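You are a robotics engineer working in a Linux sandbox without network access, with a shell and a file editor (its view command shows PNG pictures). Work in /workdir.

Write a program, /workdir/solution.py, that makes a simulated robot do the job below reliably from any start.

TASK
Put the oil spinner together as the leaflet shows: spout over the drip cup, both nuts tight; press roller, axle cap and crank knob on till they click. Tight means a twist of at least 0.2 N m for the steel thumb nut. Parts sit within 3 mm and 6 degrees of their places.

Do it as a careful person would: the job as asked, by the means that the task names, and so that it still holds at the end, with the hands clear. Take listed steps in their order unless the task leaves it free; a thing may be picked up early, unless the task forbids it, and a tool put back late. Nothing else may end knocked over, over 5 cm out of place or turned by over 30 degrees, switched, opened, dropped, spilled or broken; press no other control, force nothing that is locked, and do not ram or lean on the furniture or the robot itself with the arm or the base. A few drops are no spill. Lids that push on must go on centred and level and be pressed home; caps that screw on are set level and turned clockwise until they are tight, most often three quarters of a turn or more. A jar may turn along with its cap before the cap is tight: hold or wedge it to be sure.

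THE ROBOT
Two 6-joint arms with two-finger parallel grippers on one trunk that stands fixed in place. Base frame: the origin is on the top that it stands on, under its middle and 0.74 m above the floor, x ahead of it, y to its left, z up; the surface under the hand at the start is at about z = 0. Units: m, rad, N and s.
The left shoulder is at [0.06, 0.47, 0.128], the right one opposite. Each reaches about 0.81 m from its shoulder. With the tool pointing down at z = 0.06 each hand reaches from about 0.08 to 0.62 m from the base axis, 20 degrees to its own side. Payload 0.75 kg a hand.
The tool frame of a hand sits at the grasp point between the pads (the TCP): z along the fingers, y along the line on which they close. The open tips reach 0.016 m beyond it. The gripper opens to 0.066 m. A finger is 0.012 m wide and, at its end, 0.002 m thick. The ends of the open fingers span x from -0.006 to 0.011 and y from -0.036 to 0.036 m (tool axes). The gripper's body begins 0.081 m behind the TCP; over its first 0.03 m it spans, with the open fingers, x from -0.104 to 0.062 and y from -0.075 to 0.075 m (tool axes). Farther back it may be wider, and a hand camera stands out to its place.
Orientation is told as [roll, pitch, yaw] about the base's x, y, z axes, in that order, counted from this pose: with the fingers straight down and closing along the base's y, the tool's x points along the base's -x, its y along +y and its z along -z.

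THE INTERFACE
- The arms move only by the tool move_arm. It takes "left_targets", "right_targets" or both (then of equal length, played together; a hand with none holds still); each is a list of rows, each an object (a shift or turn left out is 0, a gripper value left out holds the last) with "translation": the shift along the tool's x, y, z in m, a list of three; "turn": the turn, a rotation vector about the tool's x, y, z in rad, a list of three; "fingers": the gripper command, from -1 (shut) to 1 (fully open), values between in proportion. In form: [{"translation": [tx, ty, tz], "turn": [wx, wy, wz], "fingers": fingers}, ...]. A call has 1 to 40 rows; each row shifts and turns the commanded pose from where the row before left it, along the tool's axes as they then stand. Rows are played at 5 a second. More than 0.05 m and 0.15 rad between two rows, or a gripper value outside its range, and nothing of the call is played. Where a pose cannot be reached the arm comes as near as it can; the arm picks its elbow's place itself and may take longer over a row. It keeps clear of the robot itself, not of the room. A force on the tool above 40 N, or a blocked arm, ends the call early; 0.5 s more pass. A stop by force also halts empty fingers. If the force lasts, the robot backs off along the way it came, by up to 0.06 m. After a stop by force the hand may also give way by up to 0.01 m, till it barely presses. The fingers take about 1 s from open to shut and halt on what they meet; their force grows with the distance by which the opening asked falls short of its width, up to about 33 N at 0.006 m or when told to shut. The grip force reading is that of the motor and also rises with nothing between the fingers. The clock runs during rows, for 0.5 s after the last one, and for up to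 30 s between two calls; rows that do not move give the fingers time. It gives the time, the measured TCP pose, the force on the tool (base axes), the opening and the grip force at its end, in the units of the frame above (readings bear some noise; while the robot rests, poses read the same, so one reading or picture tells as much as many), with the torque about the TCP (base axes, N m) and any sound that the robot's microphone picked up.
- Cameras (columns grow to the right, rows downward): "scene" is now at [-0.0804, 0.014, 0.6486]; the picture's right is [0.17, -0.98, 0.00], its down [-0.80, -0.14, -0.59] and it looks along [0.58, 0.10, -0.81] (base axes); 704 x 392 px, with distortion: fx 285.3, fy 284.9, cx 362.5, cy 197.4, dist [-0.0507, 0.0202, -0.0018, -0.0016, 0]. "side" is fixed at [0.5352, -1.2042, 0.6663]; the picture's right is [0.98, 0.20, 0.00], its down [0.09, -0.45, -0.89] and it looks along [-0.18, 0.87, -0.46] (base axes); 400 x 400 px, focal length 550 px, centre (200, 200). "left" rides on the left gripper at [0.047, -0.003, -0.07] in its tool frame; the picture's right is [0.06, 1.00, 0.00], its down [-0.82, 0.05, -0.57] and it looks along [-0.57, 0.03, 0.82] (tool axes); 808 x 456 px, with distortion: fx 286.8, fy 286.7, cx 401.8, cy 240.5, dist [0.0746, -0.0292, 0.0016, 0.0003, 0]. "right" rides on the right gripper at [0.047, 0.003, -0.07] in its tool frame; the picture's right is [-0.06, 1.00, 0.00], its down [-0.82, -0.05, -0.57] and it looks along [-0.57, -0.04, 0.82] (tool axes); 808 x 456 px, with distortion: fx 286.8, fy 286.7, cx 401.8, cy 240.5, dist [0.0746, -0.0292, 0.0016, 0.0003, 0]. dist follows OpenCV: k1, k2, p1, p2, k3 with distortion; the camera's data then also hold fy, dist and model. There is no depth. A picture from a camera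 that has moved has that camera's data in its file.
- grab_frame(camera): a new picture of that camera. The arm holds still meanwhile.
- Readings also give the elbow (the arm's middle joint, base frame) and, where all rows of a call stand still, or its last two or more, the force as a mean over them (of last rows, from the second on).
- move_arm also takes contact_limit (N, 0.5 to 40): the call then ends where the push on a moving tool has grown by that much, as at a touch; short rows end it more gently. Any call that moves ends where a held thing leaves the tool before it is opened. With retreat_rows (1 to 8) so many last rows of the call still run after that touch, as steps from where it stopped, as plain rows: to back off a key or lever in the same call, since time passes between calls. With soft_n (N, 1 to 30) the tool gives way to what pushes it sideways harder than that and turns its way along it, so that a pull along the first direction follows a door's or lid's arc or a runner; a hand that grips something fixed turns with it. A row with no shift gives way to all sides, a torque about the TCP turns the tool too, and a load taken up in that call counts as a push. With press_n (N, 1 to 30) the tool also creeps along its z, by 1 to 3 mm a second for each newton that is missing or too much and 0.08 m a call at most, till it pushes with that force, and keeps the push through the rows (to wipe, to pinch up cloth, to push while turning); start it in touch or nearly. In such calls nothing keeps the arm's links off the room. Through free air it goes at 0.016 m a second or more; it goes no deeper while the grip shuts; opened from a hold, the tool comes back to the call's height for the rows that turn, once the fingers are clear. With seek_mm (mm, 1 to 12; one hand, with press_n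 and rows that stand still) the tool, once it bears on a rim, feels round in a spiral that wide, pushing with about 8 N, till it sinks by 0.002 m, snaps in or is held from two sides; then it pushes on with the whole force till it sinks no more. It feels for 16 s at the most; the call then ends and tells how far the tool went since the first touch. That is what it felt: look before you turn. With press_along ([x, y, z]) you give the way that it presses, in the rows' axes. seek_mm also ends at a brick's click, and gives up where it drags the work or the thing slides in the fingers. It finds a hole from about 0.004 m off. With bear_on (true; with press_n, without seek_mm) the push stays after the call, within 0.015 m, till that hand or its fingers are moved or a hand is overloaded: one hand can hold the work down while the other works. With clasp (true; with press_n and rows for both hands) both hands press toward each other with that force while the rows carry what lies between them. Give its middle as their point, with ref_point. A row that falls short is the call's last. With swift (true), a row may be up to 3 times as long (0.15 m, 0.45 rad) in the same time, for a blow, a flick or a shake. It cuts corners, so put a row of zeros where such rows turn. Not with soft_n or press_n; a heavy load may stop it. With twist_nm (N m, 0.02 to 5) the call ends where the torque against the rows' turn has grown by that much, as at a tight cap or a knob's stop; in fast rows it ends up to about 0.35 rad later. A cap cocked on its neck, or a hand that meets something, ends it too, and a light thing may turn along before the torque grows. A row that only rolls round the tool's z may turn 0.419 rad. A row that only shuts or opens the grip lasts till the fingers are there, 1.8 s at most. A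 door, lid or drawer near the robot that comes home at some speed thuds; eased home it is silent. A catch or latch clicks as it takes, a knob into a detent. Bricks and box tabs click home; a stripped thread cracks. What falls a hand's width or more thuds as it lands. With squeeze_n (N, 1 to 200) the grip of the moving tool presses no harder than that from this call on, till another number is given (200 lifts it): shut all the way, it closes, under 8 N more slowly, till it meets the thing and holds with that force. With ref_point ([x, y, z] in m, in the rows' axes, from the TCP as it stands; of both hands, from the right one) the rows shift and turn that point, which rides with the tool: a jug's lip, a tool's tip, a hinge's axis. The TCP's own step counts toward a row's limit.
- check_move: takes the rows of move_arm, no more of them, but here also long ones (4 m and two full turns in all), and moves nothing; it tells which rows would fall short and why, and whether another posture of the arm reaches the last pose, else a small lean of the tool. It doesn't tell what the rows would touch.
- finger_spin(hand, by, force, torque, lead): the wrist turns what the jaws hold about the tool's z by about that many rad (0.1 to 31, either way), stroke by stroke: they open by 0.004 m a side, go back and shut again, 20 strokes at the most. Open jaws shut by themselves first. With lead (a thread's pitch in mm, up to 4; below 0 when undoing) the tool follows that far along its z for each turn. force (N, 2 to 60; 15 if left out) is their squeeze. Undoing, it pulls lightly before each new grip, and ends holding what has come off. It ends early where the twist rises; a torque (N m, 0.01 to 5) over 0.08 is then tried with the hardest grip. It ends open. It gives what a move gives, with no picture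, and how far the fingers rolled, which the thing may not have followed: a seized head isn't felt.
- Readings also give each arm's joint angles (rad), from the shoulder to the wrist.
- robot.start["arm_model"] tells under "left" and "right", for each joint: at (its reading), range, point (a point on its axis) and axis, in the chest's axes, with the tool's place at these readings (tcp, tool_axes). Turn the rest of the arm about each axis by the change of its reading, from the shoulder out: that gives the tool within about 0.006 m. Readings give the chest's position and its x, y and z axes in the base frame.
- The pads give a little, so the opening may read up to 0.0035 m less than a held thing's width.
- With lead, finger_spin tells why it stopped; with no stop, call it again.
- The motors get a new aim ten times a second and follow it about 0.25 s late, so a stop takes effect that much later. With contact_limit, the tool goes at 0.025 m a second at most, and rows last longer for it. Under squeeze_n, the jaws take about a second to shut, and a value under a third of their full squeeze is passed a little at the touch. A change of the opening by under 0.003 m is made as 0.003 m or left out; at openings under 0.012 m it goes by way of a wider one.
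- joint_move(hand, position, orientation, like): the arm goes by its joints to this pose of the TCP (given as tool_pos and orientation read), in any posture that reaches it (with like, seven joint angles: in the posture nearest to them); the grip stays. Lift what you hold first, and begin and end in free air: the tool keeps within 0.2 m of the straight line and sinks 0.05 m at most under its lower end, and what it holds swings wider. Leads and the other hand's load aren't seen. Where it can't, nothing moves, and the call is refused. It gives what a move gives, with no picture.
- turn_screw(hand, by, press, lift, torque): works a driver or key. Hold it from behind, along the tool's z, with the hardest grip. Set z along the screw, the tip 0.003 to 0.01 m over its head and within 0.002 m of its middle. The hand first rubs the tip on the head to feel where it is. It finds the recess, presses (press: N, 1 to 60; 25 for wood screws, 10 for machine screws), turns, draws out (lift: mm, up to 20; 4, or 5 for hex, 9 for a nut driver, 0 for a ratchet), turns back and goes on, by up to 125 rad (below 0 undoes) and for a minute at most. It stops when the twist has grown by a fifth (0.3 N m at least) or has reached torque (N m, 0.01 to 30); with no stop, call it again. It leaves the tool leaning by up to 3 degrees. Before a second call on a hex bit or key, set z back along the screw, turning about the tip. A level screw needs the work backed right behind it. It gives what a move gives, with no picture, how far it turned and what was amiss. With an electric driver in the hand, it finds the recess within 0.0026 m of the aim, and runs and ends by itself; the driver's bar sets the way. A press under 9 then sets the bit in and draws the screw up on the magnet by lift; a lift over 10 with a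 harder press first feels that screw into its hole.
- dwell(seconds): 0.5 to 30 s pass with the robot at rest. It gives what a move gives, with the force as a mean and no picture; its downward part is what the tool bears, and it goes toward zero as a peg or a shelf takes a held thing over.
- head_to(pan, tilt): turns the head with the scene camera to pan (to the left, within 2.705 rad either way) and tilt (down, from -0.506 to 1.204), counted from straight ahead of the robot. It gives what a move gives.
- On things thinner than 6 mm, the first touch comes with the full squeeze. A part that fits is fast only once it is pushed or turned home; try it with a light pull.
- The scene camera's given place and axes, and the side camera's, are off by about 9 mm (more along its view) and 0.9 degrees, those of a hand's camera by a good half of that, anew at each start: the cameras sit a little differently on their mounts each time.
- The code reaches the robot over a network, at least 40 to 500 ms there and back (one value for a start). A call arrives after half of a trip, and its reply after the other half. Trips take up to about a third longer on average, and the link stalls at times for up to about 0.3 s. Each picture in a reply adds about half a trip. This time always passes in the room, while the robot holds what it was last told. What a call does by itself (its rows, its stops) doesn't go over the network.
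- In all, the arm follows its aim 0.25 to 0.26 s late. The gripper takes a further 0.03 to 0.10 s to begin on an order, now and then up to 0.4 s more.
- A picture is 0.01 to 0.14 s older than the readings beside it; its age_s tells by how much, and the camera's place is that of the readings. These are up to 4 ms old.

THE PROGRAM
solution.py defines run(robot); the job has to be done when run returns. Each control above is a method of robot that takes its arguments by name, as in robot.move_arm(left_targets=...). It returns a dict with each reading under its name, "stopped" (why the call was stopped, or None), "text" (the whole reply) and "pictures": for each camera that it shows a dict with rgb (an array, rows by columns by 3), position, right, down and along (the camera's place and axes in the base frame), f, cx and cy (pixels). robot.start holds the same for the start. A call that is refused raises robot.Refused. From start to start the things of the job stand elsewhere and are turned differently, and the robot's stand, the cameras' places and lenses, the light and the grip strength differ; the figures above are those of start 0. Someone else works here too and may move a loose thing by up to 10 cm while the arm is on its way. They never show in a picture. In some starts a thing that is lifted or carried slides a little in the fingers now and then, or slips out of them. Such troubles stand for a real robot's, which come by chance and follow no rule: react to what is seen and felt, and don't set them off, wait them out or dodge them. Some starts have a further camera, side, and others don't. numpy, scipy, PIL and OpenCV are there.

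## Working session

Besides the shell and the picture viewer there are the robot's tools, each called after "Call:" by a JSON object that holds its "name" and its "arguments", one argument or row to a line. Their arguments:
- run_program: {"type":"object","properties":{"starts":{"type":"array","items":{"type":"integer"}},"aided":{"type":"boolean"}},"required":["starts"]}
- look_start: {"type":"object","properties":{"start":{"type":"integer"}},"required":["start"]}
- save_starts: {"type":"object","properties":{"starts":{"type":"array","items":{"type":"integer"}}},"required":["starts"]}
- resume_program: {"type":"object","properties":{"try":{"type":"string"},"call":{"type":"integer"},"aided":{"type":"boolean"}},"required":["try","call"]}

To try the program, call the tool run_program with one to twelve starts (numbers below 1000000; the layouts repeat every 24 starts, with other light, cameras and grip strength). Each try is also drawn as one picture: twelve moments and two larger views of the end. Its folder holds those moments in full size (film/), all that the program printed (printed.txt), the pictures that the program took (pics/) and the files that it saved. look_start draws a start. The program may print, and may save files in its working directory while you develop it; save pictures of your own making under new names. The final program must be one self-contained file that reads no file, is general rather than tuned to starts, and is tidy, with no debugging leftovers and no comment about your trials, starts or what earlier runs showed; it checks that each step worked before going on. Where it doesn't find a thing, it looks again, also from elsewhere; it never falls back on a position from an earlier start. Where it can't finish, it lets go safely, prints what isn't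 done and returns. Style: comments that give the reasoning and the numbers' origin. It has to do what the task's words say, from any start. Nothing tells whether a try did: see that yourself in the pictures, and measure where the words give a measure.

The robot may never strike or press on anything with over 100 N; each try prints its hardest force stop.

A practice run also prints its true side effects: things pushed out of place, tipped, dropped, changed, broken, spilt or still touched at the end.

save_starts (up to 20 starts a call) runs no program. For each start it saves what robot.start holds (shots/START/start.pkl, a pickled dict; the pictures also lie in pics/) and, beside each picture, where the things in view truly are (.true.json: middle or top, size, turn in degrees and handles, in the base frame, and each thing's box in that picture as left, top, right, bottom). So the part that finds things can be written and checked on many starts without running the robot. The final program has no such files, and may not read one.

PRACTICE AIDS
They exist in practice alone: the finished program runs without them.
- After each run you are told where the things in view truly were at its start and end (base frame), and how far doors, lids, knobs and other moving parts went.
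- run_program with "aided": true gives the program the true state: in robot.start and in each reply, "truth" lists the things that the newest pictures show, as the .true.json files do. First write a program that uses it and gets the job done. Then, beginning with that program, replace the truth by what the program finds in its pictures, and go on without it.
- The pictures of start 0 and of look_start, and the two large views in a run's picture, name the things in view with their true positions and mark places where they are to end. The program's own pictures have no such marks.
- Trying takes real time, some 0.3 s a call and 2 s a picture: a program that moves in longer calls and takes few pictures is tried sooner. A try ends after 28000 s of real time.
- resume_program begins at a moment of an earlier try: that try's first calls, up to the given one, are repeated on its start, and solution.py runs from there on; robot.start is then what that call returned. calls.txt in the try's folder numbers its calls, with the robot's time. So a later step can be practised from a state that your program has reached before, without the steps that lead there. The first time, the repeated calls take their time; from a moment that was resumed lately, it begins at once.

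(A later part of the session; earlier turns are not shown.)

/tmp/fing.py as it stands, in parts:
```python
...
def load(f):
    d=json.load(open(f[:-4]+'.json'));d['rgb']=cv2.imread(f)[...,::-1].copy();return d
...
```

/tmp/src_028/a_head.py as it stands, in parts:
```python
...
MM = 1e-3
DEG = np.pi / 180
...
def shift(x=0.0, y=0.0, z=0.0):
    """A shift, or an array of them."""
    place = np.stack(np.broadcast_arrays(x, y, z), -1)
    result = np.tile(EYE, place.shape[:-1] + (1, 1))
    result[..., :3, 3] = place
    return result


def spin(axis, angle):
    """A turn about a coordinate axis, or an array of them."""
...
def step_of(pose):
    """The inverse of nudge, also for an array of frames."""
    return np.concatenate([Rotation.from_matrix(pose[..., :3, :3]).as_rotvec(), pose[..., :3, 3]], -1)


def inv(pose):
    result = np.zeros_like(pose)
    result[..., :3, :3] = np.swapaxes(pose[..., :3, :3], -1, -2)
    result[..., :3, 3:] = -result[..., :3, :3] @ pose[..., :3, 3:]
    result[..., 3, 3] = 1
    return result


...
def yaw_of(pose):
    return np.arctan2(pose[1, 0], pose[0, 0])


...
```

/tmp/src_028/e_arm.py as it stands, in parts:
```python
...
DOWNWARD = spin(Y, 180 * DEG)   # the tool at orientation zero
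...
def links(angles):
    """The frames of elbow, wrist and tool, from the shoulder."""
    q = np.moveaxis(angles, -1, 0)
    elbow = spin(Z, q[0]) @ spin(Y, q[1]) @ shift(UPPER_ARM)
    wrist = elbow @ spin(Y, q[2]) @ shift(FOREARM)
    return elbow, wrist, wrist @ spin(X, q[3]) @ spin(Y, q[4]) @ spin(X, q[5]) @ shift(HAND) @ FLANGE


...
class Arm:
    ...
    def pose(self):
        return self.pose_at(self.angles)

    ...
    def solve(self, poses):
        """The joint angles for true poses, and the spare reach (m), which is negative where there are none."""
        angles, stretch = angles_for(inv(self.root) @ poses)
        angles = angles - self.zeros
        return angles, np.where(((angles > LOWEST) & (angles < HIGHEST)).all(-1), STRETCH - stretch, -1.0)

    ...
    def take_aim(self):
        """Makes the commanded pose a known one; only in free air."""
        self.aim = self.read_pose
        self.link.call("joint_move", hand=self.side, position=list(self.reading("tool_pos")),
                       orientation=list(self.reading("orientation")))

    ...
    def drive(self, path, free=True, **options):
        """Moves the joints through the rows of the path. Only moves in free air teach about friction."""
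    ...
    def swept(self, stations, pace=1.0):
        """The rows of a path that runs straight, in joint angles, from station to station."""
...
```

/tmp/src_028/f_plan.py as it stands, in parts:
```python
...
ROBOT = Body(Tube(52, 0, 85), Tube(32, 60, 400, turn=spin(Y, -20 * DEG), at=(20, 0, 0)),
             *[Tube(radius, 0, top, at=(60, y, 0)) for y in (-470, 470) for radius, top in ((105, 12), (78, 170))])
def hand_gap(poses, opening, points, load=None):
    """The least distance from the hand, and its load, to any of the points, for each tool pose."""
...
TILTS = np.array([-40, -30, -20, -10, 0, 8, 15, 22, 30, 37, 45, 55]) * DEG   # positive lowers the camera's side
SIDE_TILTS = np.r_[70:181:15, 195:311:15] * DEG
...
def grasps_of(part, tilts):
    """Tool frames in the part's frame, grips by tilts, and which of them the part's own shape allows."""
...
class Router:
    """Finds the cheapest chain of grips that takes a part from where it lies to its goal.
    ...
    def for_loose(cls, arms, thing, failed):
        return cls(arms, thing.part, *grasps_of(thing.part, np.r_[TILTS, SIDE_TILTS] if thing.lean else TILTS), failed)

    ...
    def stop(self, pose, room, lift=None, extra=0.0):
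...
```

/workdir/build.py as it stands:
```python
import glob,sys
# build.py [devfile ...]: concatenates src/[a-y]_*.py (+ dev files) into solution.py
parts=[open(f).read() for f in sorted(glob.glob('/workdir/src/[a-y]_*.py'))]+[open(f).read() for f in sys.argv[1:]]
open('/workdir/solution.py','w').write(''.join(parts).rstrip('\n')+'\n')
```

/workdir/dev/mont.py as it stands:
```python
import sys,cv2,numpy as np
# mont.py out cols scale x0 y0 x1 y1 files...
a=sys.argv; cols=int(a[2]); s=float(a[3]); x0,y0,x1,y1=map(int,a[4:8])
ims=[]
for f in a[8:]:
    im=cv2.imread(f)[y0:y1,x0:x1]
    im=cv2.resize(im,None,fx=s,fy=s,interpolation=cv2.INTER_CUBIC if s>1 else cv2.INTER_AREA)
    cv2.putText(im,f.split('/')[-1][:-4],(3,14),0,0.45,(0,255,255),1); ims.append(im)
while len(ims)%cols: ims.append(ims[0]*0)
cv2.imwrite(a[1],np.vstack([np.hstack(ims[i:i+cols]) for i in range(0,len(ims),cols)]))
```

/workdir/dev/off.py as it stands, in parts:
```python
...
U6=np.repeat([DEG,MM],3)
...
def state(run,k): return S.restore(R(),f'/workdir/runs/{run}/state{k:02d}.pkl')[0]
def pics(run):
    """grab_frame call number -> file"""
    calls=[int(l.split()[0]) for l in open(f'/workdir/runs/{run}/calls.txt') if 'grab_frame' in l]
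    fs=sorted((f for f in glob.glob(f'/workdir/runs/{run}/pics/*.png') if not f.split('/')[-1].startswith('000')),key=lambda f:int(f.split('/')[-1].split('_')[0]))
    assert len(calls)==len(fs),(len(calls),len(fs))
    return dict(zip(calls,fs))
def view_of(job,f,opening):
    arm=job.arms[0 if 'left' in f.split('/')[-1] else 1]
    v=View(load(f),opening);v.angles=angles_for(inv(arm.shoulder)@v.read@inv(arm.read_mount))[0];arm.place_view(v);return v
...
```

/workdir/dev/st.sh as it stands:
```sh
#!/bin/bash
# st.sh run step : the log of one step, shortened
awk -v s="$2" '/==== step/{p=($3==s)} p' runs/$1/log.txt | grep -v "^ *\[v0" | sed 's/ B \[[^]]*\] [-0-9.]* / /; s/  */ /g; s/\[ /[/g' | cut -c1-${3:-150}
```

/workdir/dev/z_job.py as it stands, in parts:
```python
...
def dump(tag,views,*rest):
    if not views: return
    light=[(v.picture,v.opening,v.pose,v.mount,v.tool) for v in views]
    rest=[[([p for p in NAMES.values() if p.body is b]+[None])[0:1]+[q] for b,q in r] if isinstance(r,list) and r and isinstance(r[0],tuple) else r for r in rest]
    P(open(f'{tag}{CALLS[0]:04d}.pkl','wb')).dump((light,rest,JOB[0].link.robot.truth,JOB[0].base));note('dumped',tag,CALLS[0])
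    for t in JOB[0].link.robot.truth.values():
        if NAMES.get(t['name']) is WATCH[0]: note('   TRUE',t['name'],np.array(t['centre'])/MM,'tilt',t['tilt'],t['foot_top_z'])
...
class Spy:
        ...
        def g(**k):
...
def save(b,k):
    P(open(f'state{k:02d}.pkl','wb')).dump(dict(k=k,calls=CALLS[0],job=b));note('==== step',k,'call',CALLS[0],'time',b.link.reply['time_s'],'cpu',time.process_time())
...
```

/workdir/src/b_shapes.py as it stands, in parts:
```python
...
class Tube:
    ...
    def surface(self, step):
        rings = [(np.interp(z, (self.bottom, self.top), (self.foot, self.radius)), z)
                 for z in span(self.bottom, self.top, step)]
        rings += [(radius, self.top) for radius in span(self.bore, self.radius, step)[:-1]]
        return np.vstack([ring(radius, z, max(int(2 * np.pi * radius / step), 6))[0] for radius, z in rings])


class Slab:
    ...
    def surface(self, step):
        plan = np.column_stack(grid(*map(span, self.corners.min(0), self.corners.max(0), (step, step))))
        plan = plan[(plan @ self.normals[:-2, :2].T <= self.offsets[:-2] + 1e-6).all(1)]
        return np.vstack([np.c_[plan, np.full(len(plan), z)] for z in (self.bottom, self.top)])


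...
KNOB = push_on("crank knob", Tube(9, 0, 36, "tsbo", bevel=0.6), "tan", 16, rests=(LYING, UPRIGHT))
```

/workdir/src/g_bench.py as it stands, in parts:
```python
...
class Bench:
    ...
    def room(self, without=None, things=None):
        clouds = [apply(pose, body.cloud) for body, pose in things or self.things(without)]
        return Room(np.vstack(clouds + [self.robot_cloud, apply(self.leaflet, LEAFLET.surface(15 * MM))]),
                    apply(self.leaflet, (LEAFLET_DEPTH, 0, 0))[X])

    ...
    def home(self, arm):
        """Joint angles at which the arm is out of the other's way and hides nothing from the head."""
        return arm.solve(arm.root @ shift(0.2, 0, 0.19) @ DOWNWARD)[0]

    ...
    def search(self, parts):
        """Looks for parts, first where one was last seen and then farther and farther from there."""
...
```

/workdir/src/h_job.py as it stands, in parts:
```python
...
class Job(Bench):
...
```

```bash
cd /workdir; dev/st.sh 031_start11 13 220 | head -60; grep -n "later\|chain\|move " runs/031_start11/log.txt | head -40
```

```text
==== step 13 call 487 time 874.80 cpu 56.36
chain crank knob 7.18 [('left', np.int64(11))]
move crank knob left True -35.00
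measure crank knob 0.77 [-0.79 0.31 -0.02]
 hole [0. 0.]
 >> 491 move_arm left hand out of reach, approached as far as the arm can: row 4 (row 4: the arm would meet the robot's body; short by 0.013 m and 0.0 rad)
measure crank knob 0.64 [0.04 -0.31 -0.05]
 hole [0. 0.]
gripped crank knob 0.00 24.50
MISHAP the fingers did not shut on the crank knob 
spot 0.63 0.63
chain crank knob 10.18 [('left', np.int64(11))]
move crank knob left True -35.00
measure crank knob 0.76 [0.03 0.29 -0.02]
 hole [0. 0.]
 >> 507 move_arm left hand out of reach, approached as far as the arm can: row 6 (row 6: the arm would meet the robot's body; short by 0.004 m and 0.0 rad)
measure crank knob 0.70 [0.02 -0.22 -0.05]
 hole [0. 0.]
gripped crank knob 0.00 26.10
MISHAP the fingers did not shut on the crank knob 
spot 0.64 0.64
chain crank knob 11.49 [('left', np.int64(0))]
move crank knob left True 50.00
measure crank knob 0.67 [0.34 -0.56 -0.02]
 hole [0. 0.]
 >> 523 move_arm left hand out of reach, approached as far as the arm can: row 5 (row 5: the arm would meet the robot's body; short by 0.009 m and 0.0 rad)
measure crank knob 0.76 [0.52 -0.31 -0.09]
 hole [0. -1.]
gripped crank knob 0.00 25.60
MISHAP the fingers did not shut on the crank knob 
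spot 0.63 0.63
chain crank knob 13.19 [('left', np.int64(11))]
move crank knob left True -35.00
measure crank knob 0.69 [-0.96 1.2 -0.01]
 hole [0. 0.]
measure crank knob 0.71 [0.46 -0.54 -0.01]
 hole [0. 0.]
gripped crank knob 0.00 25.40
MISHAP the fingers did not shut on the crank knob 
spot 0.64 0.64
chain crank knob 14.45 [('left', np.int64(0))]
move crank knob left True 50.00
measure crank knob 0.43 [-0.11 -1.17 0. ]
 hole [0. 0.]
 >> 555 move_arm left hand out of reach, approached as far as the arm can: row 5 (row 5: the arm would meet the robot's body; short by 0.006 m and 0.017 rad)
measure crank knob 0.74 [0.66 0.71 -0.02]
 hole [0. -1.]
 >> 562 move_arm left hand out of reach, approached as far as the arm can: row 1 (row 1: the arm would meet the robot's body; short by 0.004 m and 0.035 rad)
gripped crank knob 0.00 26.20
MISHAP the fingers did not shut on the crank knob 
spot 0.63 0.63
chain crank knob 16.19 [('left', np.int64(11))]
move crank knob left True -35.00
measure crank knob 0.67 [-1.23 0.88 -0.01]
 hole [0. 0.]
measure crank knob 0.61 [0.36 -0.18 0.01]
 hole [0. 0.]
gripped crank knob 0.00 25.40
MISHAP the fingers did not shut on the crank knob 
spot 0.63 0.63
60:later bearing bush 2.98
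61:later drip cup 0.00
62:later drum 0.01
63:later basket 0.01
64:later lid 0.01
65:later spacer sleeve 1.34
66:later spacer sleeve 0.00
67:later bridge bar 1.25
68:later thumb nut 0.00
69:later thumb nut 0.12
70:later hand wheel 0.13
71:later drive roller 0.00
72:later axle cap 0.00
73:later crank knob inf
78:chain crank knob 20.12 [('left', np.int64(25)), ('left', np.int64(11))]
93:chain bearing bush 6.47 [('right', np.int64(8))]
94:move bearing bush right True 30.00
122:chain drip cup 1.11 [('right', np.int64(4))]
123:move drip cup right True 0.00
156:chain drum 0.44 [('left', np.int64(340))]
157:move drum left True -0.00
189:chain basket 0.41 [('left', np.int64(5))]
190:move basket left True 8.00
221:chain lid 0.66 [('left', np.int64(5))]
222:move lid left True 8.00
253:chain spacer sleeve 2.91 [('left', np.int64(8))]
254:move spacer sleeve left True 30.00
284:chain spacer sleeve 1.81 [('right', np.int64(4))]
285:move spacer sleeve right True 0.00
319:chain bridge bar 4.01 [('right', np.int64(42))]
320:move bridge bar right True 15.00
353:chain thumb nut 10.70 [('right', np.int64(4)), ('left', np.int64(4))]
354:move thumb nut right False -0.00
367:chain thumb nut 0.70 [('left', np.int64(4))]
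368:move thumb nut left True 0.00
417:chain thumb nut 0.80 [('right', np.int64(4))]
418:move thumb nut right True -0.00
474:chain hand wheel 1.97 [('right', np.int64(114))]
475:move hand wheel right True 15.00
505:chain drive roller 4.41 [('right', np.int64(7))]
```

```bash
cd /workdir; awk '/==== step 13/{p=1} p' runs/031_start11/log.txt | grep "\[v0" | head -14; sed -n 70,92p runs/031_start11/log.txt; sed -n 487,520p runs/031_start11/calls.txt | cut -c1-220; cat runs/031_start11/printed.txt | tail -20
```

```text
      [v0490_087]
      [v0492_088]
      [v0506_089]
      [v0508_090]
      [v0522_091]
      [v0524_092]
      [v0538_093]
      [v0540_094]
      [v0554_095]
      [v0556_096]
      [v0570_097]
      [v0572_098]
      [v0586_099]
      [v0588_100]
later hand wheel 0.13
later drive roller 0.00
later axle cap 0.00
later crank knob inf
measure crank knob 0.82 [-1.34 -0.16 -0.05]
      [v0071_000]
   hole [0.92 0.  ]
orient crank knob [0.92] 0.00
chain crank knob 20.12 [('left', np.int64(25)), ('left', np.int64(11))]
measure crank knob 0.76 [ 1.13 -0.81  0.02]
      [v0074_001]
   hole [0. 0.]
measure crank knob 0.44 [-0.14 -0.18 -0.02]
      [v0076_002]
   hole [ 0. -1.]
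gripped crank knob 16.80 33.40
grip crank knob 0.68 82 [ 0.   -0.01 -0.09 -0.23  0.02 -0.14] free 0.68 [ 0.   -0.59 -0.11  0.18 -0.   -0.15]
      [v0078_003]
slip? crank knob 0.66 0.33 [-0.02 -2.12  0.32 -0.12 -0.03  0.53] 16.80 votes 82 0 0 0
measure crank knob 0.75 [ 0.31  0.24 -0.03]
      [v0086_004]
   hole [0. 0.]
==== step 0 call 86 time 167.00 cpu 29.37
487 874.9 s grab_frame
488 879.2 s move_arm
489 884.8 s move_arm
490 884.9 s grab_frame
491 886.4 s move_arm
492 886.5 s grab_frame
493 887.6 s move_arm
494 888.6 s move_arm
495 889.5 s move_arm
496 890.5 s move_arm
497 891.5 s move_arm
498 892.5 s move_arm
499 893.7 s move_arm
500 895.2 s move_arm
501 896.8 s move_arm
502 902.4 s move_arm
503 903.6 s move_arm
504 903.7 s grab_frame
505 909.5 s move_arm
506 909.6 s grab_frame
507 911.5 s move_arm
508 911.6 s grab_frame
509 912.6 s move_arm
510 913.6 s move_arm
511 914.6 s move_arm
512 915.6 s move_arm
513 916.6 s move_arm
514 917.6 s move_arm
515 918.8 s move_arm
516 920.2 s move_arm
517 921.8 s move_arm
518 927.4 s move_arm
519 928.6 s move_arm
520 928.7 s grab_frame
Trouble: the fingers did not shut on the crank knob.
Trouble: the fingers did not shut on the crank knob.
Trouble: the fingers did not shut on the crank knob.
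Trouble: the fingers did not shut on the crank knob.
Trouble: the fingers did not shut on the crank knob.
Trouble: the fingers did not shut on the crank knob.
Trouble: the fingers did not shut on the crank knob.
Traceback (most recent call last):
  File "solution.py", line 2481, in run
    assert b.persist(b.do,STEPS[k])
           ~~~~~~~~~^^^^^^^^^^^^^^^
AssertionError
```

```bash
cd /workdir; python dev/mont.py /tmp/m.png 2 0.6 0 0 1212 684 runs/031_start11/v0490_087.jpg runs/031_start11/v0492_088.jpg runs/031_start11/v0538_093.jpg runs/031_start11/v0540_094.jpg; ls runs/031_start11 runs/031_start11/film | head -150 | tr '\n' ' '
cat > /tmp/t.py <<'E'
exec(open('/workdir/dev/off.py').read())
j=state('031_start11',13)
print(j.loose[0].pose, j.loose[0].middle, j.base[:3,3], yaw_of(j.base)/DEG)
P=pics('031_start11')
for c in (490,492,506,508,522,524,538,540,554,556,570,572):
    v=view_of(j,P[c],0.032)
    e,w,t=links(v.angles);a=j.arms[0]
    print(c,v.angles/DEG,'tool',v.tool[:3,3]/MM,'z',v.tool[:3,Z],'wrist',(a.shoulder@w)[:3,3]/MM)
E
python /tmp/t.py
```

```text
runs/031_start11: calls.txt film film.png log.txt pics printed.txt solution.py state00.pkl state01.pkl state02.pkl state03.pkl state04.pkl state05.pkl state06.pkl state07.pkl state08.pkl state09.pkl state10.pkl state11.pkl state12.pkl state13.pkl v0071_000.jpg v0074_001.jpg v0076_002.jpg v0078_003.jpg v0086_004.jpg v0089_005.jpg v0091_006.jpg v0094_007.jpg v0097_008.jpg v0099_009.jpg v0106_010.jpg v0108_011.jpg v0110_012.jpg v0113_013.jpg v0116_014.jpg v0118_015.jpg v0123_016.jpg v0126_017.jpg v0128_018.jpg v0130_019.jpg v0132_020.jpg v0134_021.jpg v0137_022.jpg v0139_023.jpg v0145_024.jpg v0149_025.jpg v0151_026.jpg v0153_027.jpg v0156_028.jpg v0159_029.jpg v0164_030.jpg v0166_031.jpg v0168_032.jpg v0170_033.jpg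 v0173_034.jpg v0176_035.jpg v0183_036.jpg v0185_037.jpg v0187_038.jpg v0189_039.jpg v0192_040.jpg v0195_041.jpg v0201_042.jpg v0204_043.jpg v0206_044.jpg v0208_045.jpg v0211_046.jpg v0213_047.jpg v0219_048.jpg v0221_049.jpg v0223_050.jpg v0226_051.jpg v0229_052.jpg v0232_053.jpg v0240_054.jpg v0242_055.jpg v0244_056.jpg v0246_057.jpg v0254_058.jpg v0257_059.jpg v0259_060.jpg v0263_061.jpg v0267_062.jpg v0269_063.jpg v0327_064.jpg v0329_065.jpg v0331_066.jpg v0335_067.jpg v0337_068.jpg v0406_069.jpg v0408_070.jpg v0410_071.jpg v0413_072.jpg v0416_073.jpg v0426_074.jpg v0428_075.jpg v0430_076.jpg v0434_077.jpg v0437_078.jpg v0440_079.jpg v0456_080.jpg v0458_081.jpg v0460_082.jpg v0468_083.jpg v0471_084.jpg v0474_085.jpg v0487_086.jpg v0490_087.jpg v0492_088.jpg v0506_089.jpg v0508_090.jpg v0522_091.jpg v0524_092.jpg v0538_093.jpg v0540_094.jpg v0554_095.jpg v0556_096.jpg v0570_097.jpg v0572_098.jpg v0586_099.jpg v0588_100.jpg  runs/031_start11/film: 00_0s.png 01_36s.png 02_96s.png 03_155s.png 04_224s.png 05_332s.png 06_443s.png 07_671s.png 08_774s.png 09_860s.png 10_976s.png 11_1042s.png [[ 0.    0.5  -0.86  0.26]
 [ 0.   -0.86 -0.5   0.37]
 [-1.    0.   -0.    0.01]
 [ 0.    0.    0.    1.  ]] [0.24 0.36 0.01] [0.33 0.05 0.  ] -89.99869960618003
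490 [-67.96 -96.87 137.66  33.9   63.93  57.33] tool [225.35 346.79  71.97] z [ 0.5   0.29 -0.81] wrist [131.39 293.49 235.82]
492 [-68.74 -89.67 140.77  37.54  56.66  49.29] tool [222.59 346.7   36.37] z [ 0.5   0.3  -0.81] wrist [128.86 292.89 200.52]
506 [-67.87 -99.47 136.28  32.95  67.51  59.98] tool [225.84 349.22  87.24] z [ 0.5   0.3  -0.81] wrist [131.42 294.23 250.1 ]
508 [-68.28 -90.13 141.4   37.86  56.66  49.33] tool [223.14 351.19  36.3 ] z [ 0.5   0.3  -0.81] wrist [129.11 296.37 199.96]
522 [ -76.84  -92.28  138.43   44.51   74.81 -136.34] tool [233.09 352.77  91.35] z [ 0.68  0.39 -0.62] wrist [104.45 279.58 217.43]
524 [ -76.88  -83.99  141.24   46.85   67.74 -144.37] tool [230.9  354.88  52.09] z [ 0.67  0.39 -0.63] wrist [104.   280.87 180.  ]
538 [-68.22 -99.76 136.33  34.32  69.24  61.15] tool [228.33 353.62  92.01] z [ 0.52  0.32 -0.79] wrist [130.06 294.52 250.8 ]
540 [-68.07 -93.5  142.82  36.41  58.28  52.66] tool [218.71 362.33  41.92] z [ 0.49  0.31 -0.81] wrist [125.96 306.02 205.91]
554 [ -75.79  -92.65  139.21   45.65   74.28 -134.57] tool [236.99 357.18  91.15] z [ 0.68  0.39 -0.62] wrist [107.07 283.83 215.86]
556 [ -74.91  -83.72  141.11   46.01   67.67 -143.97] tool [232.81 361.53  50.38] z [ 0.64  0.42 -0.64] wrist [110.7  281.69 179.46]
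570 [ -67.48 -101.05  136.3    35.63   68.31   62.04] tool [233.98 351.5   97.2 ] z [ 0.54  0.29 -0.79] wrist [131.28 297.95 255.18]
572 [-67.23 -95.1  143.7   36.03  58.09  55.1 ] tool [218.   367.68  42.83] z [ 0.49  0.3  -0.82] wrist [126.18 312.24 207.77]
```

View /tmp/m.png

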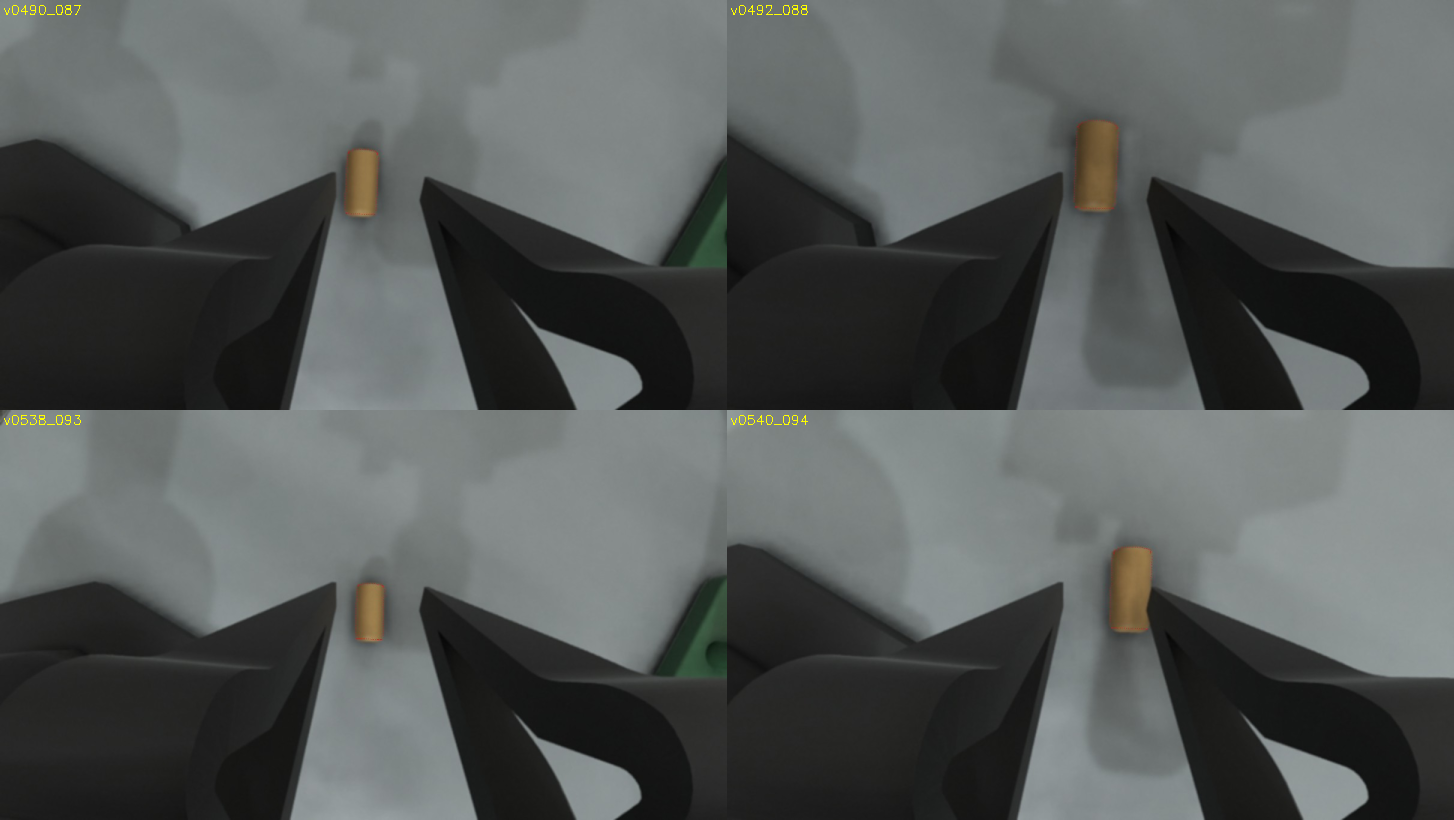

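```bash
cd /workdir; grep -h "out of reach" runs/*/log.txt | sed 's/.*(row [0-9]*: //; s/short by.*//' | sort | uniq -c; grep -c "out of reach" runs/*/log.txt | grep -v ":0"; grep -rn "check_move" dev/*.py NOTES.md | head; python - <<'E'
import pickle,glob,json
f=sorted(glob.glob('/workdir/shots/*/start.pkl'))[0]
s=pickle.load(open(f,'rb'))
print(s.keys())
print(json.dumps(s['arm_model']['left'],default=lambda x:x.tolist())[:1500])
E
```

```text
      4 joint 5 at its end (1 is at the shoulder); 
      6 the arm would meet the robot's body; 
runs/016_start0/log.txt:1
runs/023_start0/log.txt:1
runs/023_start10/log.txt:3
runs/031_start11/log.txt:5
dict_keys(['stopped', 'text', 'time_s', 'left_tool_pos', 'left_orientation', 'left_contact_force', 'left_wrist_torque', 'left_grip_width', 'left_finger_force', 'left_joint angles', 'left_elbow', 'right_tool_pos', 'right_orientation', 'right_contact_force', 'right_wrist_torque', 'right_grip_width', 'right_finger_force', 'right_joint angles', 'right_elbow', 'chest position', 'chest axes', 'head pan, tilt', 'pictures', 'arm_model'])
{"at": [1.06622, 0.41364, 0.0, 0.86202, 0.00105, 1.88059, 1.06587], "range": [[-3.05433, 3.05433], [-1.81514, 1.22173], [0.0, 0.0], [0.03491, 3.10669], [-3.05433, 3.05433], [-1.8326, 2.19911], [-3.05433, 3.05433]], "point": [[0.06, 0.47, -0.048], [0.06, 0.47, 0.0], [0.06, 0.47, 0.0], [0.1447, 0.3167, 0.2508], [0.2372, 0.1492, 0.309], [0.2834, 0.0655, 0.3381], [0.2826, 0.0667, 0.2333]], "axis": [[0.0, 0.0, -1.0], [0.8754, 0.4834, 0.0], [0.0, 0.0, 0.0], [0.8754, 0.4834, 0.0], [-0.4625, 0.8375, -0.2909], [0.8755, 0.4832, -0.001], [0.0079, -0.0123, 0.9999]], "slides": [false, false, false, false, false, false, false], "tcp": [0.2819, 0.0679, 0.1383], "tool_axes": [[-1.0, -0.0002, 0.0071], [-0.0001, 0.9999,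 0.0123], [-0.0071, 0.0123, -0.9999]]}
```

```bash
cd /workdir; grep -h "joint 5 at" runs/*/log.txt | head -3; cat > dev/z_probe.py <<'E'
def run(robot):
    job=Job(robot);rng=np.random.default_rng(1);out=[]
    for arm in job.arms:
        arm.take_aim();arm.drive(arm.swept([arm.angles,job.home(arm)]))
    import time
    for arm in job.arms:
        side=1 if arm.side=='left' else -1
        n=0
        while n<(700 if side==1 else 200):
            x,y,z=rng.uniform(0.0,0.36),side*rng.uniform(-0.1,0.62),rng.choice([0.012,0.03,0.06,0.1,0.18])
            tool=shift(x,y,z)@spin(Z,rng.uniform(0,360)*DEG)@spin(Y,-rng.uniform(-55,55)*DEG)@DOWNWARD
            q,spare=arm.solve(tool)
            if spare<=0: continue
            st=step_of(inv(arm.aim)@tool)
            r=robot.check_move(**{arm.side+'_targets':[{'translation':st[3:].tolist(),'turn':st[:3].tolist()}]})
            if n<3: print(r)
            out.append((side,q,tool,r['text']));n+=1
    pickle.dump(out,open('probe.pkl','wb'))
E
python build.py dev/z_note.py dev/z_probe.py; python -c "import solution"
```

```text
   >> 443 move_arm right hand out of reach, approached as far as the arm can: row 4 (row 4: joint 5 at its end (1 is at the shoulder); short by 0.008 m and 0.0 rad)
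   >> 399 move_arm left hand out of reach, approached as far as the arm can: row 2 (row 2: joint 5 at its end (1 is at the shoulder); short by 0.007 m and 0.0 rad)
   >> 401 move_arm left hand out of reach, approached as far as the arm can: row 2 (row 2: joint 5 at its end (1 is at the shoulder); short by 0.004 m and 0.0 rad)
```

Call:
{"name": "run_program", "arguments": {
  "starts": [11]
}}

```text
start 11: the program ran to its end; ended at 81 s after 904 calls; force stops 0; side effects: none; picture: runs/032_start11/film.png
truly, at the start (base frame, m): spinner base middle [0.284, 0.05, 0.084], turned -90.0 degrees; drip cup middle [0.427, -0.29, 0.014], turned -155.0 degrees; bearing bush middle [0.306, -0.109, 0.005], turned -16.0 degrees; spinner drum middle [0.385, 0.303, 0.04], turned -172.0 degrees; spinner basket middle [0.055, 0.171, 0.048], turned 25.0 degrees; spinner lid middle [0.434, 0.502, 0.011], turned -17.0 degrees; spacer sleeve middle [0.08, -0.017, 0.02], turned -105.0 degrees; spacer sleeve middle [0.392, -0.359, 0.02], turned -120.0 degrees; bridge bar middle [0.442, -0.09, 0.021], turned -95.0 degrees; hand wheel middle [0.313, -0.186, 0.013], turned -93.0 degrees; steel thumb nut middle [0.231, -0.215, 0.007], turned -17.0 degrees; steel thumb nut middle [0.069, -0.141, 0.007], turned 30.0 degrees; drive roller middle [0.142, -0.265, 0.009], turned -43.0 degrees; axle cap middle [0.368, -0.424, 0.007], turned 164.0 degrees; crank knob middle [0.438, 0.148, 0.009], turned 138.0 degrees; oil spinner leaflet middle [0.584, -0.01, 0.133], turned -90.0 degrees
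truly, at the end (base frame, m): spinner base middle [0.284, 0.05, 0.084], turned -90.0 degrees; drip cup middle [0.427, -0.29, 0.014], turned -155.0 degrees; bearing bush middle [0.306, -0.109, 0.005], turned -16.0 degrees; spinner drum middle [0.385, 0.303, 0.04], turned -172.0 degrees; spinner basket middle [0.055, 0.171, 0.048], turned 25.0 degrees; spinner lid middle [0.434, 0.502, 0.011], turned -17.0 degrees; spacer sleeve middle [0.08, -0.017, 0.02], turned -105.0 degrees; spacer sleeve middle [0.392, -0.359, 0.02], turned -120.0 degrees; bridge bar middle [0.442, -0.09, 0.021], turned -95.0 degrees; hand wheel middle [0.313, -0.186, 0.013], turned -93.0 degrees; steel thumb nut middle [0.231, -0.215, 0.007], turned -17.0 degrees; steel thumb nut middle [0.069, -0.141, 0.007], turned 30.0 degrees; drive roller middle [0.142, -0.265, 0.009], turned -43.0 degrees; axle cap middle [0.368, -0.424, 0.007], turned 164.0 degrees; crank knob middle [0.438, 0.148, 0.009], turned 138.0 degrees
{'stopped': None, 'text': "left hand would fall short: row 1 (row 1: the arm would meet the robot's body; short by 0.035 m and 0.052 rad; no clear posture reaches the last pose from here; it does with the tool turned by [-0.227, 0.07, 0.087] rad about the base axes)", 'left hand would fall short': "row 1 (row 1: the arm would meet the robot's body; short by 0.035 m and 0.052 rad; no clear posture reaches the last pose from here; it does with the tool turned by [-0.227, 0.07, 0.087] rad about the base axes)", 'pictures': {}}
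{'stopped': None, 'text': 'left hand would fall short: row 1 (row 1: joint 6 at its end (1 is at the shoulder); short by 0.052 m and 0.367 rad; another posture of the arm reaches the last pose)', 'left hand would fall short': 'row 1 (row 1: joint 6 at its end (1 is at the shoulder); short by 0.052 m and 0.367 rad; another posture of the arm reaches the last pose)', 'pictures': {}}
{'stopped': None, 'text': 'every row is in reach', 'every row is in reach': '', 'pictures': {}}
{'stopped': None, 'text': 'every row is in reach', 'every row is in reach': '', 'pictures': {}}
{'stopped': None, 'text': 'right hand would fall short: row 1 (row 1: joint 6 at its end (1 is at the shoulder); short by 0.088 m and 0.419 rad; another posture of the arm reaches the last pose)', 'right hand would fall short': 'row 1 (row 1: joint 6 at its end (1 is at the shoulder); short by 0.088 m and 0.419 rad; another posture of the arm reaches the last pose)', 'pictures': {}}
{'stopped': None, 'text': 'every row is in reach', 'every row is in reach': '', 'pictures': {}}
```

```bash
cd /workdir; cat > /tmp/t.py <<'E'
exec(open('/workdir/dev/off.py').read())
import collections
d=pickle.load(open('/workdir/runs/032_start11/probe.pkl','rb'))
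def kind(t):
    if 'every row' in t: return 'ok'
    m=re.search(r'row 1: ([^;]*);',t);k=m.group(1)[:30] if m else t[:40]
    return k+(' |other' if 'another posture' in t else ' |noclear' if 'no clear' in t else ' |?')
print(collections.Counter(kind(t) for *_,t in d))
rows=[]
for side,q,tool,t in d:
    k=kind(t)
    e,w,_=links(q)
    r=np.hypot(*w[:2,3]);rt=np.hypot(tool[0,3]-0.06,tool[1,3]-side*0.47)
    rows.append((k,side,q/DEG,tool[:3,3]/MM,r/MM,rt/MM,w[2,3]/MM,t))
im=np.full((800,1600,3),255,np.uint8)
for k,side,q,p,r,rt,wz,t in rows:
    c=(0,160,0) if k=='ok' else (0,0,255) if 'noclear' in k else (255,0,0) if 'body' in k else (180,180,180)
    cv2.circle(im,(int(q[2]*5),int(rt*1.3)),3,c,-1)
    cv2.circle(im,(int(900+p[0]*1),int(650-p[1]*side)),3,c,-1)
    cv2.circle(im,(int(1300+r*0.5),int(rt*1.3)),3,c,-1)
cv2.imwrite('/tmp/m.png',im)
for k,side,q,p,r,rt,wz,t in rows:
    if 'body' in k and rt>170 and q[2]<141: print(k[-8:],side,q.round(0),p.round(0),round(r),round(rt),round(wz),re.search(r'short by[^;]*',t).group(0))
E
python /tmp/t.py | head -70
```

```text
Counter({'ok': 658, "the arm would meet the robot's |noclear": 116, 'joint 6 at its end (1 is at th |other': 97, 'joint 6 at its end (1 is at th |noclear': 22, "the arm would meet the robot's |other": 7})
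```

View /tmp/m.png

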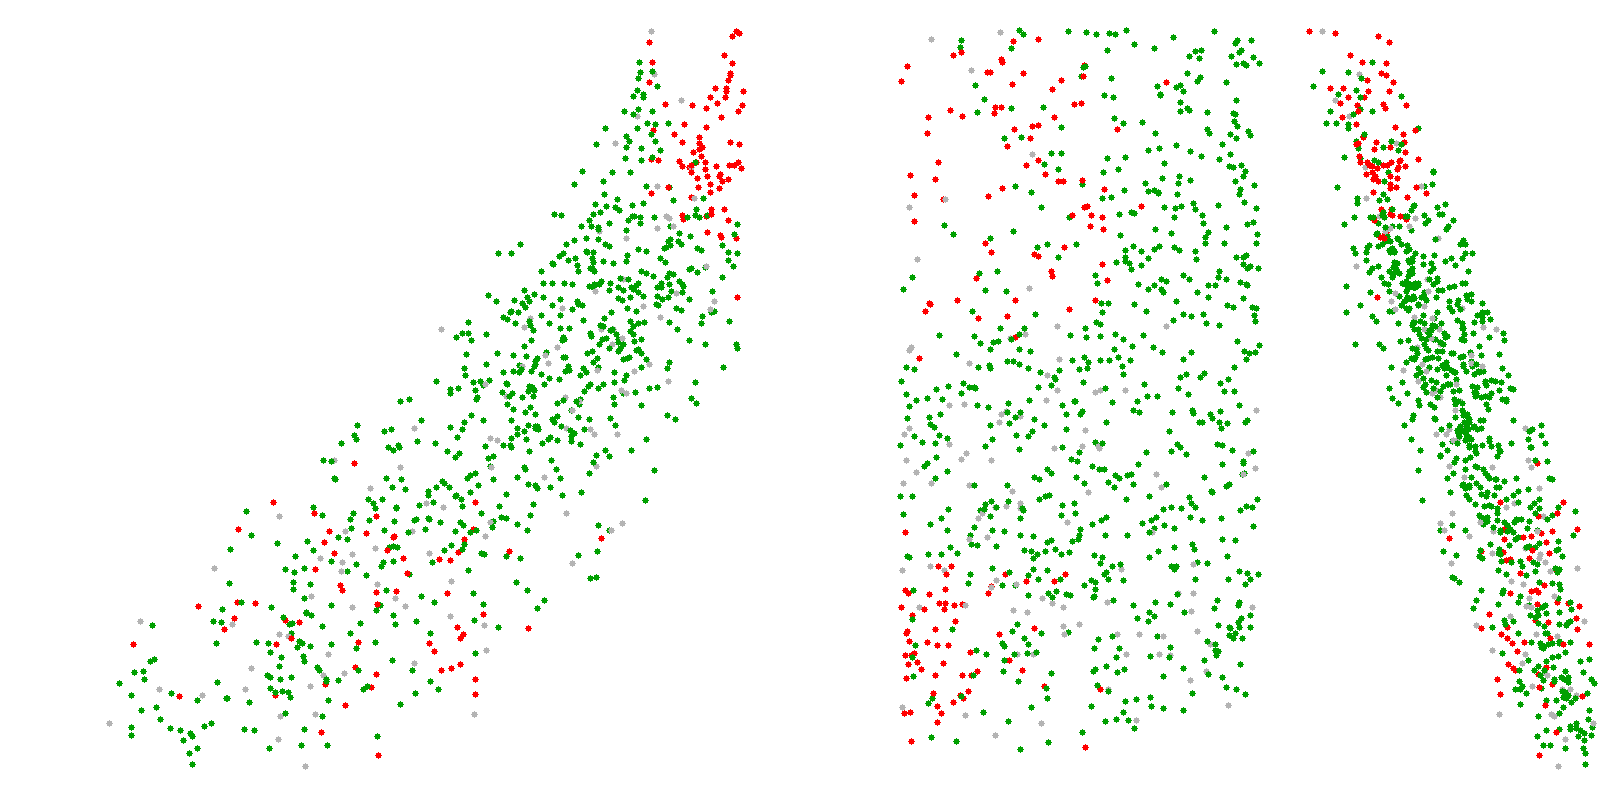

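```bash
cd /workdir; cat > /tmp/t.py <<'E'
exec(open('/workdir/dev/off.py').read())
d=pickle.load(open('/workdir/runs/032_start11/probe.pkl','rb'))
def kind(t):
    if 'every row' in t: return 'ok'
    return 'body' if 'body' in t and 'no clear' in t else 'other'
S.FAR_ENOUGH=0.12
cloud=ROBOT.surface(8*MM);mast=cloud[abs(cloud[:,1])<0.25];foot=cloud[abs(cloud[:,1])>0.25]
im=np.full((800,1600,3),255,np.uint8)
R=[]
for side,q,tool,t in d:
    k=kind(t)
    if k=='other': continue
    e,w,_=links(q);sh=np.array([0.06,side*0.47,0.128])
    up=sh+np.linspace(0,1,30)[:,None]*e[:3,3]
    gm,gf,gu=(hand_gap(tool[None],0.066,c)[0]/MM for c in (mast,foot,up))
    sb=float(re.search(r'short by ([0-9.]*)',t).group(1))/MM if k!='ok' else 0
    R.append((k!='ok',gm,gf,gu,q[2]/DEG,sb,side,*q/DEG,*tool[:3,3]/MM))
    c=(0,160,0) if k=='ok' else (0,0,255)
    if tool[1,3]*side>0.25: cv2.circle(im,(int(200+gf*3),int(200+gu*3)),3,c,-1)
    else: cv2.circle(im,(int(1000+gm*4),int(700-tool[2,3]*3000+np.random.uniform(-20,20))),3,c,-1)
for x in range(-40,121,20):
    cv2.putText(im,str(x),(200+3*x,20),0,0.4,(0,0,0));cv2.putText(im,str(x),(5,200+3*x),0,0.4,(0,0,0));cv2.putText(im,str(x),(1000+4*x,20),0,0.4,(0,0,0))
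cv2.imwrite('/tmp/m.png',im)
R=np.array(R);np.save('/tmp/R.npy',R)
bad=R[(R[:,0]==1)&(R[:,1]>15)&(R[:,2]>15)]
print(bad[np.argsort(bad[:,3])][:,1:].round(0))
E
python /tmp/t.py | head -70
```

```text
[[120.  17.  79. 130.  40.   1. -13. -85. 130.   8.  81.   9. 183. 469.  60.]]
```

View /tmp/m.png

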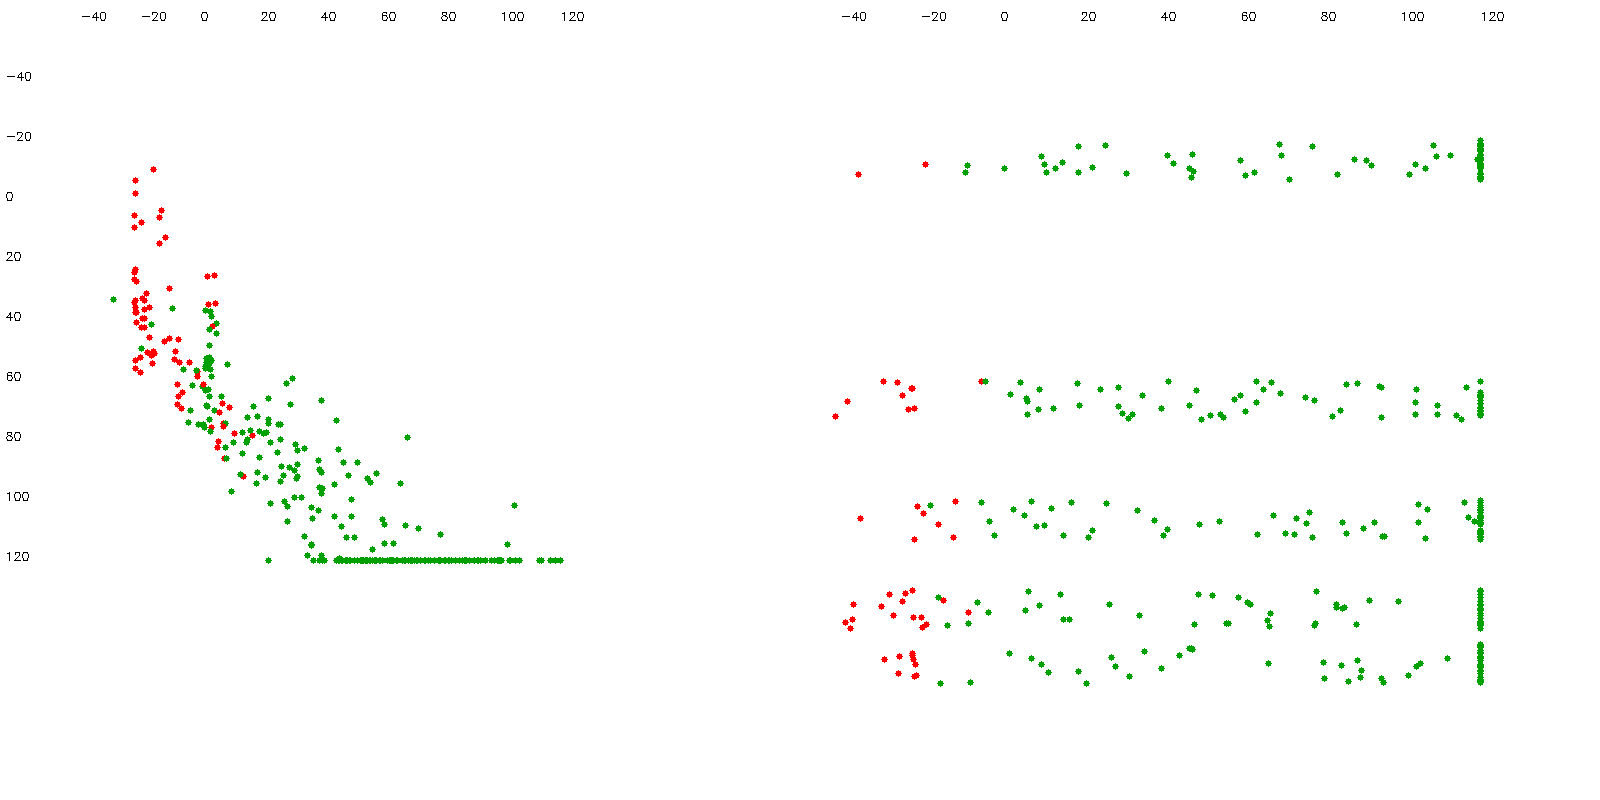

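```bash
cd /workdir; cat > /tmp/t.py <<'E'
exec(open('/workdir/dev/off.py').read())
j=state('031_start11',13)
S.FAR_ENOUGH=0.12
cloud=ROBOT.surface(8*MM);foot=cloud[abs(cloud[:,1])>0.25]
P=pics('031_start11');a=j.arms[0]
print(a.errors[:6]/U6,a.zeros/DEG)
for c in (490,492,506,508,522,524,538,540,554,556,570,572):
    v=view_of(j,P[c],0.032)
    rd=a.shoulder@links(v.angles)[2]
    print(c,v.angles/DEG,'true gap',hand_gap(v.tool[None],0.032,foot)/MM,'read gap',hand_gap(rd[None],0.032,foot)/MM,(v.tool-rd)[:3,3]/MM)
th=j.loose[0];g,al=grasps_of(KNOB,np.r_[TILTS,SIDE_TILTS])
r=Router.for_loose(j.arms,th,[]);s=r.stop(th.pose,j.room(th))
for k in (11,0):
    i=s.prices[0,:,k].argmin();T=th.pose@g[i,k];q=a.solve(T)[0];print(k,T[:3,3]/MM,q/DEG,hand_gap(T[None],0.032,foot)/MM,hand_gap((a.shoulder@links(q)[2])[None],0.032,foot)/MM)
d=pickle.load(open('/workdir/runs/032_start11/probe.pkl','rb'))
R=np.load('/tmp/R.npy');m=(R[:,2]<25)&(R[:,2]>-3)&(R[:,4]>125)
print(R[m][np.argsort(R[m][:,2])].round(0)[-45:])
E
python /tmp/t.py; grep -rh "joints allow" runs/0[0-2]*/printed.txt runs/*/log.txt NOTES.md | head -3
```

```text
right joints allow a turn about the tool's z of: [2.618, -3.316]
   >> 3 move_arm left joints allow a turn about the tool's z of: [2.967, -2.967]
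   >> 4 move_arm right joints allow a turn about the tool's z of: [2.967, -2.967]Traceback (most recent call last):
  File "/tmp/t.py", line 2, in <module>
    j=state('031_start11',13)
  File "<string>", line 11, in state
AttributeError: module 'solution' has no attribute 'restore'
```

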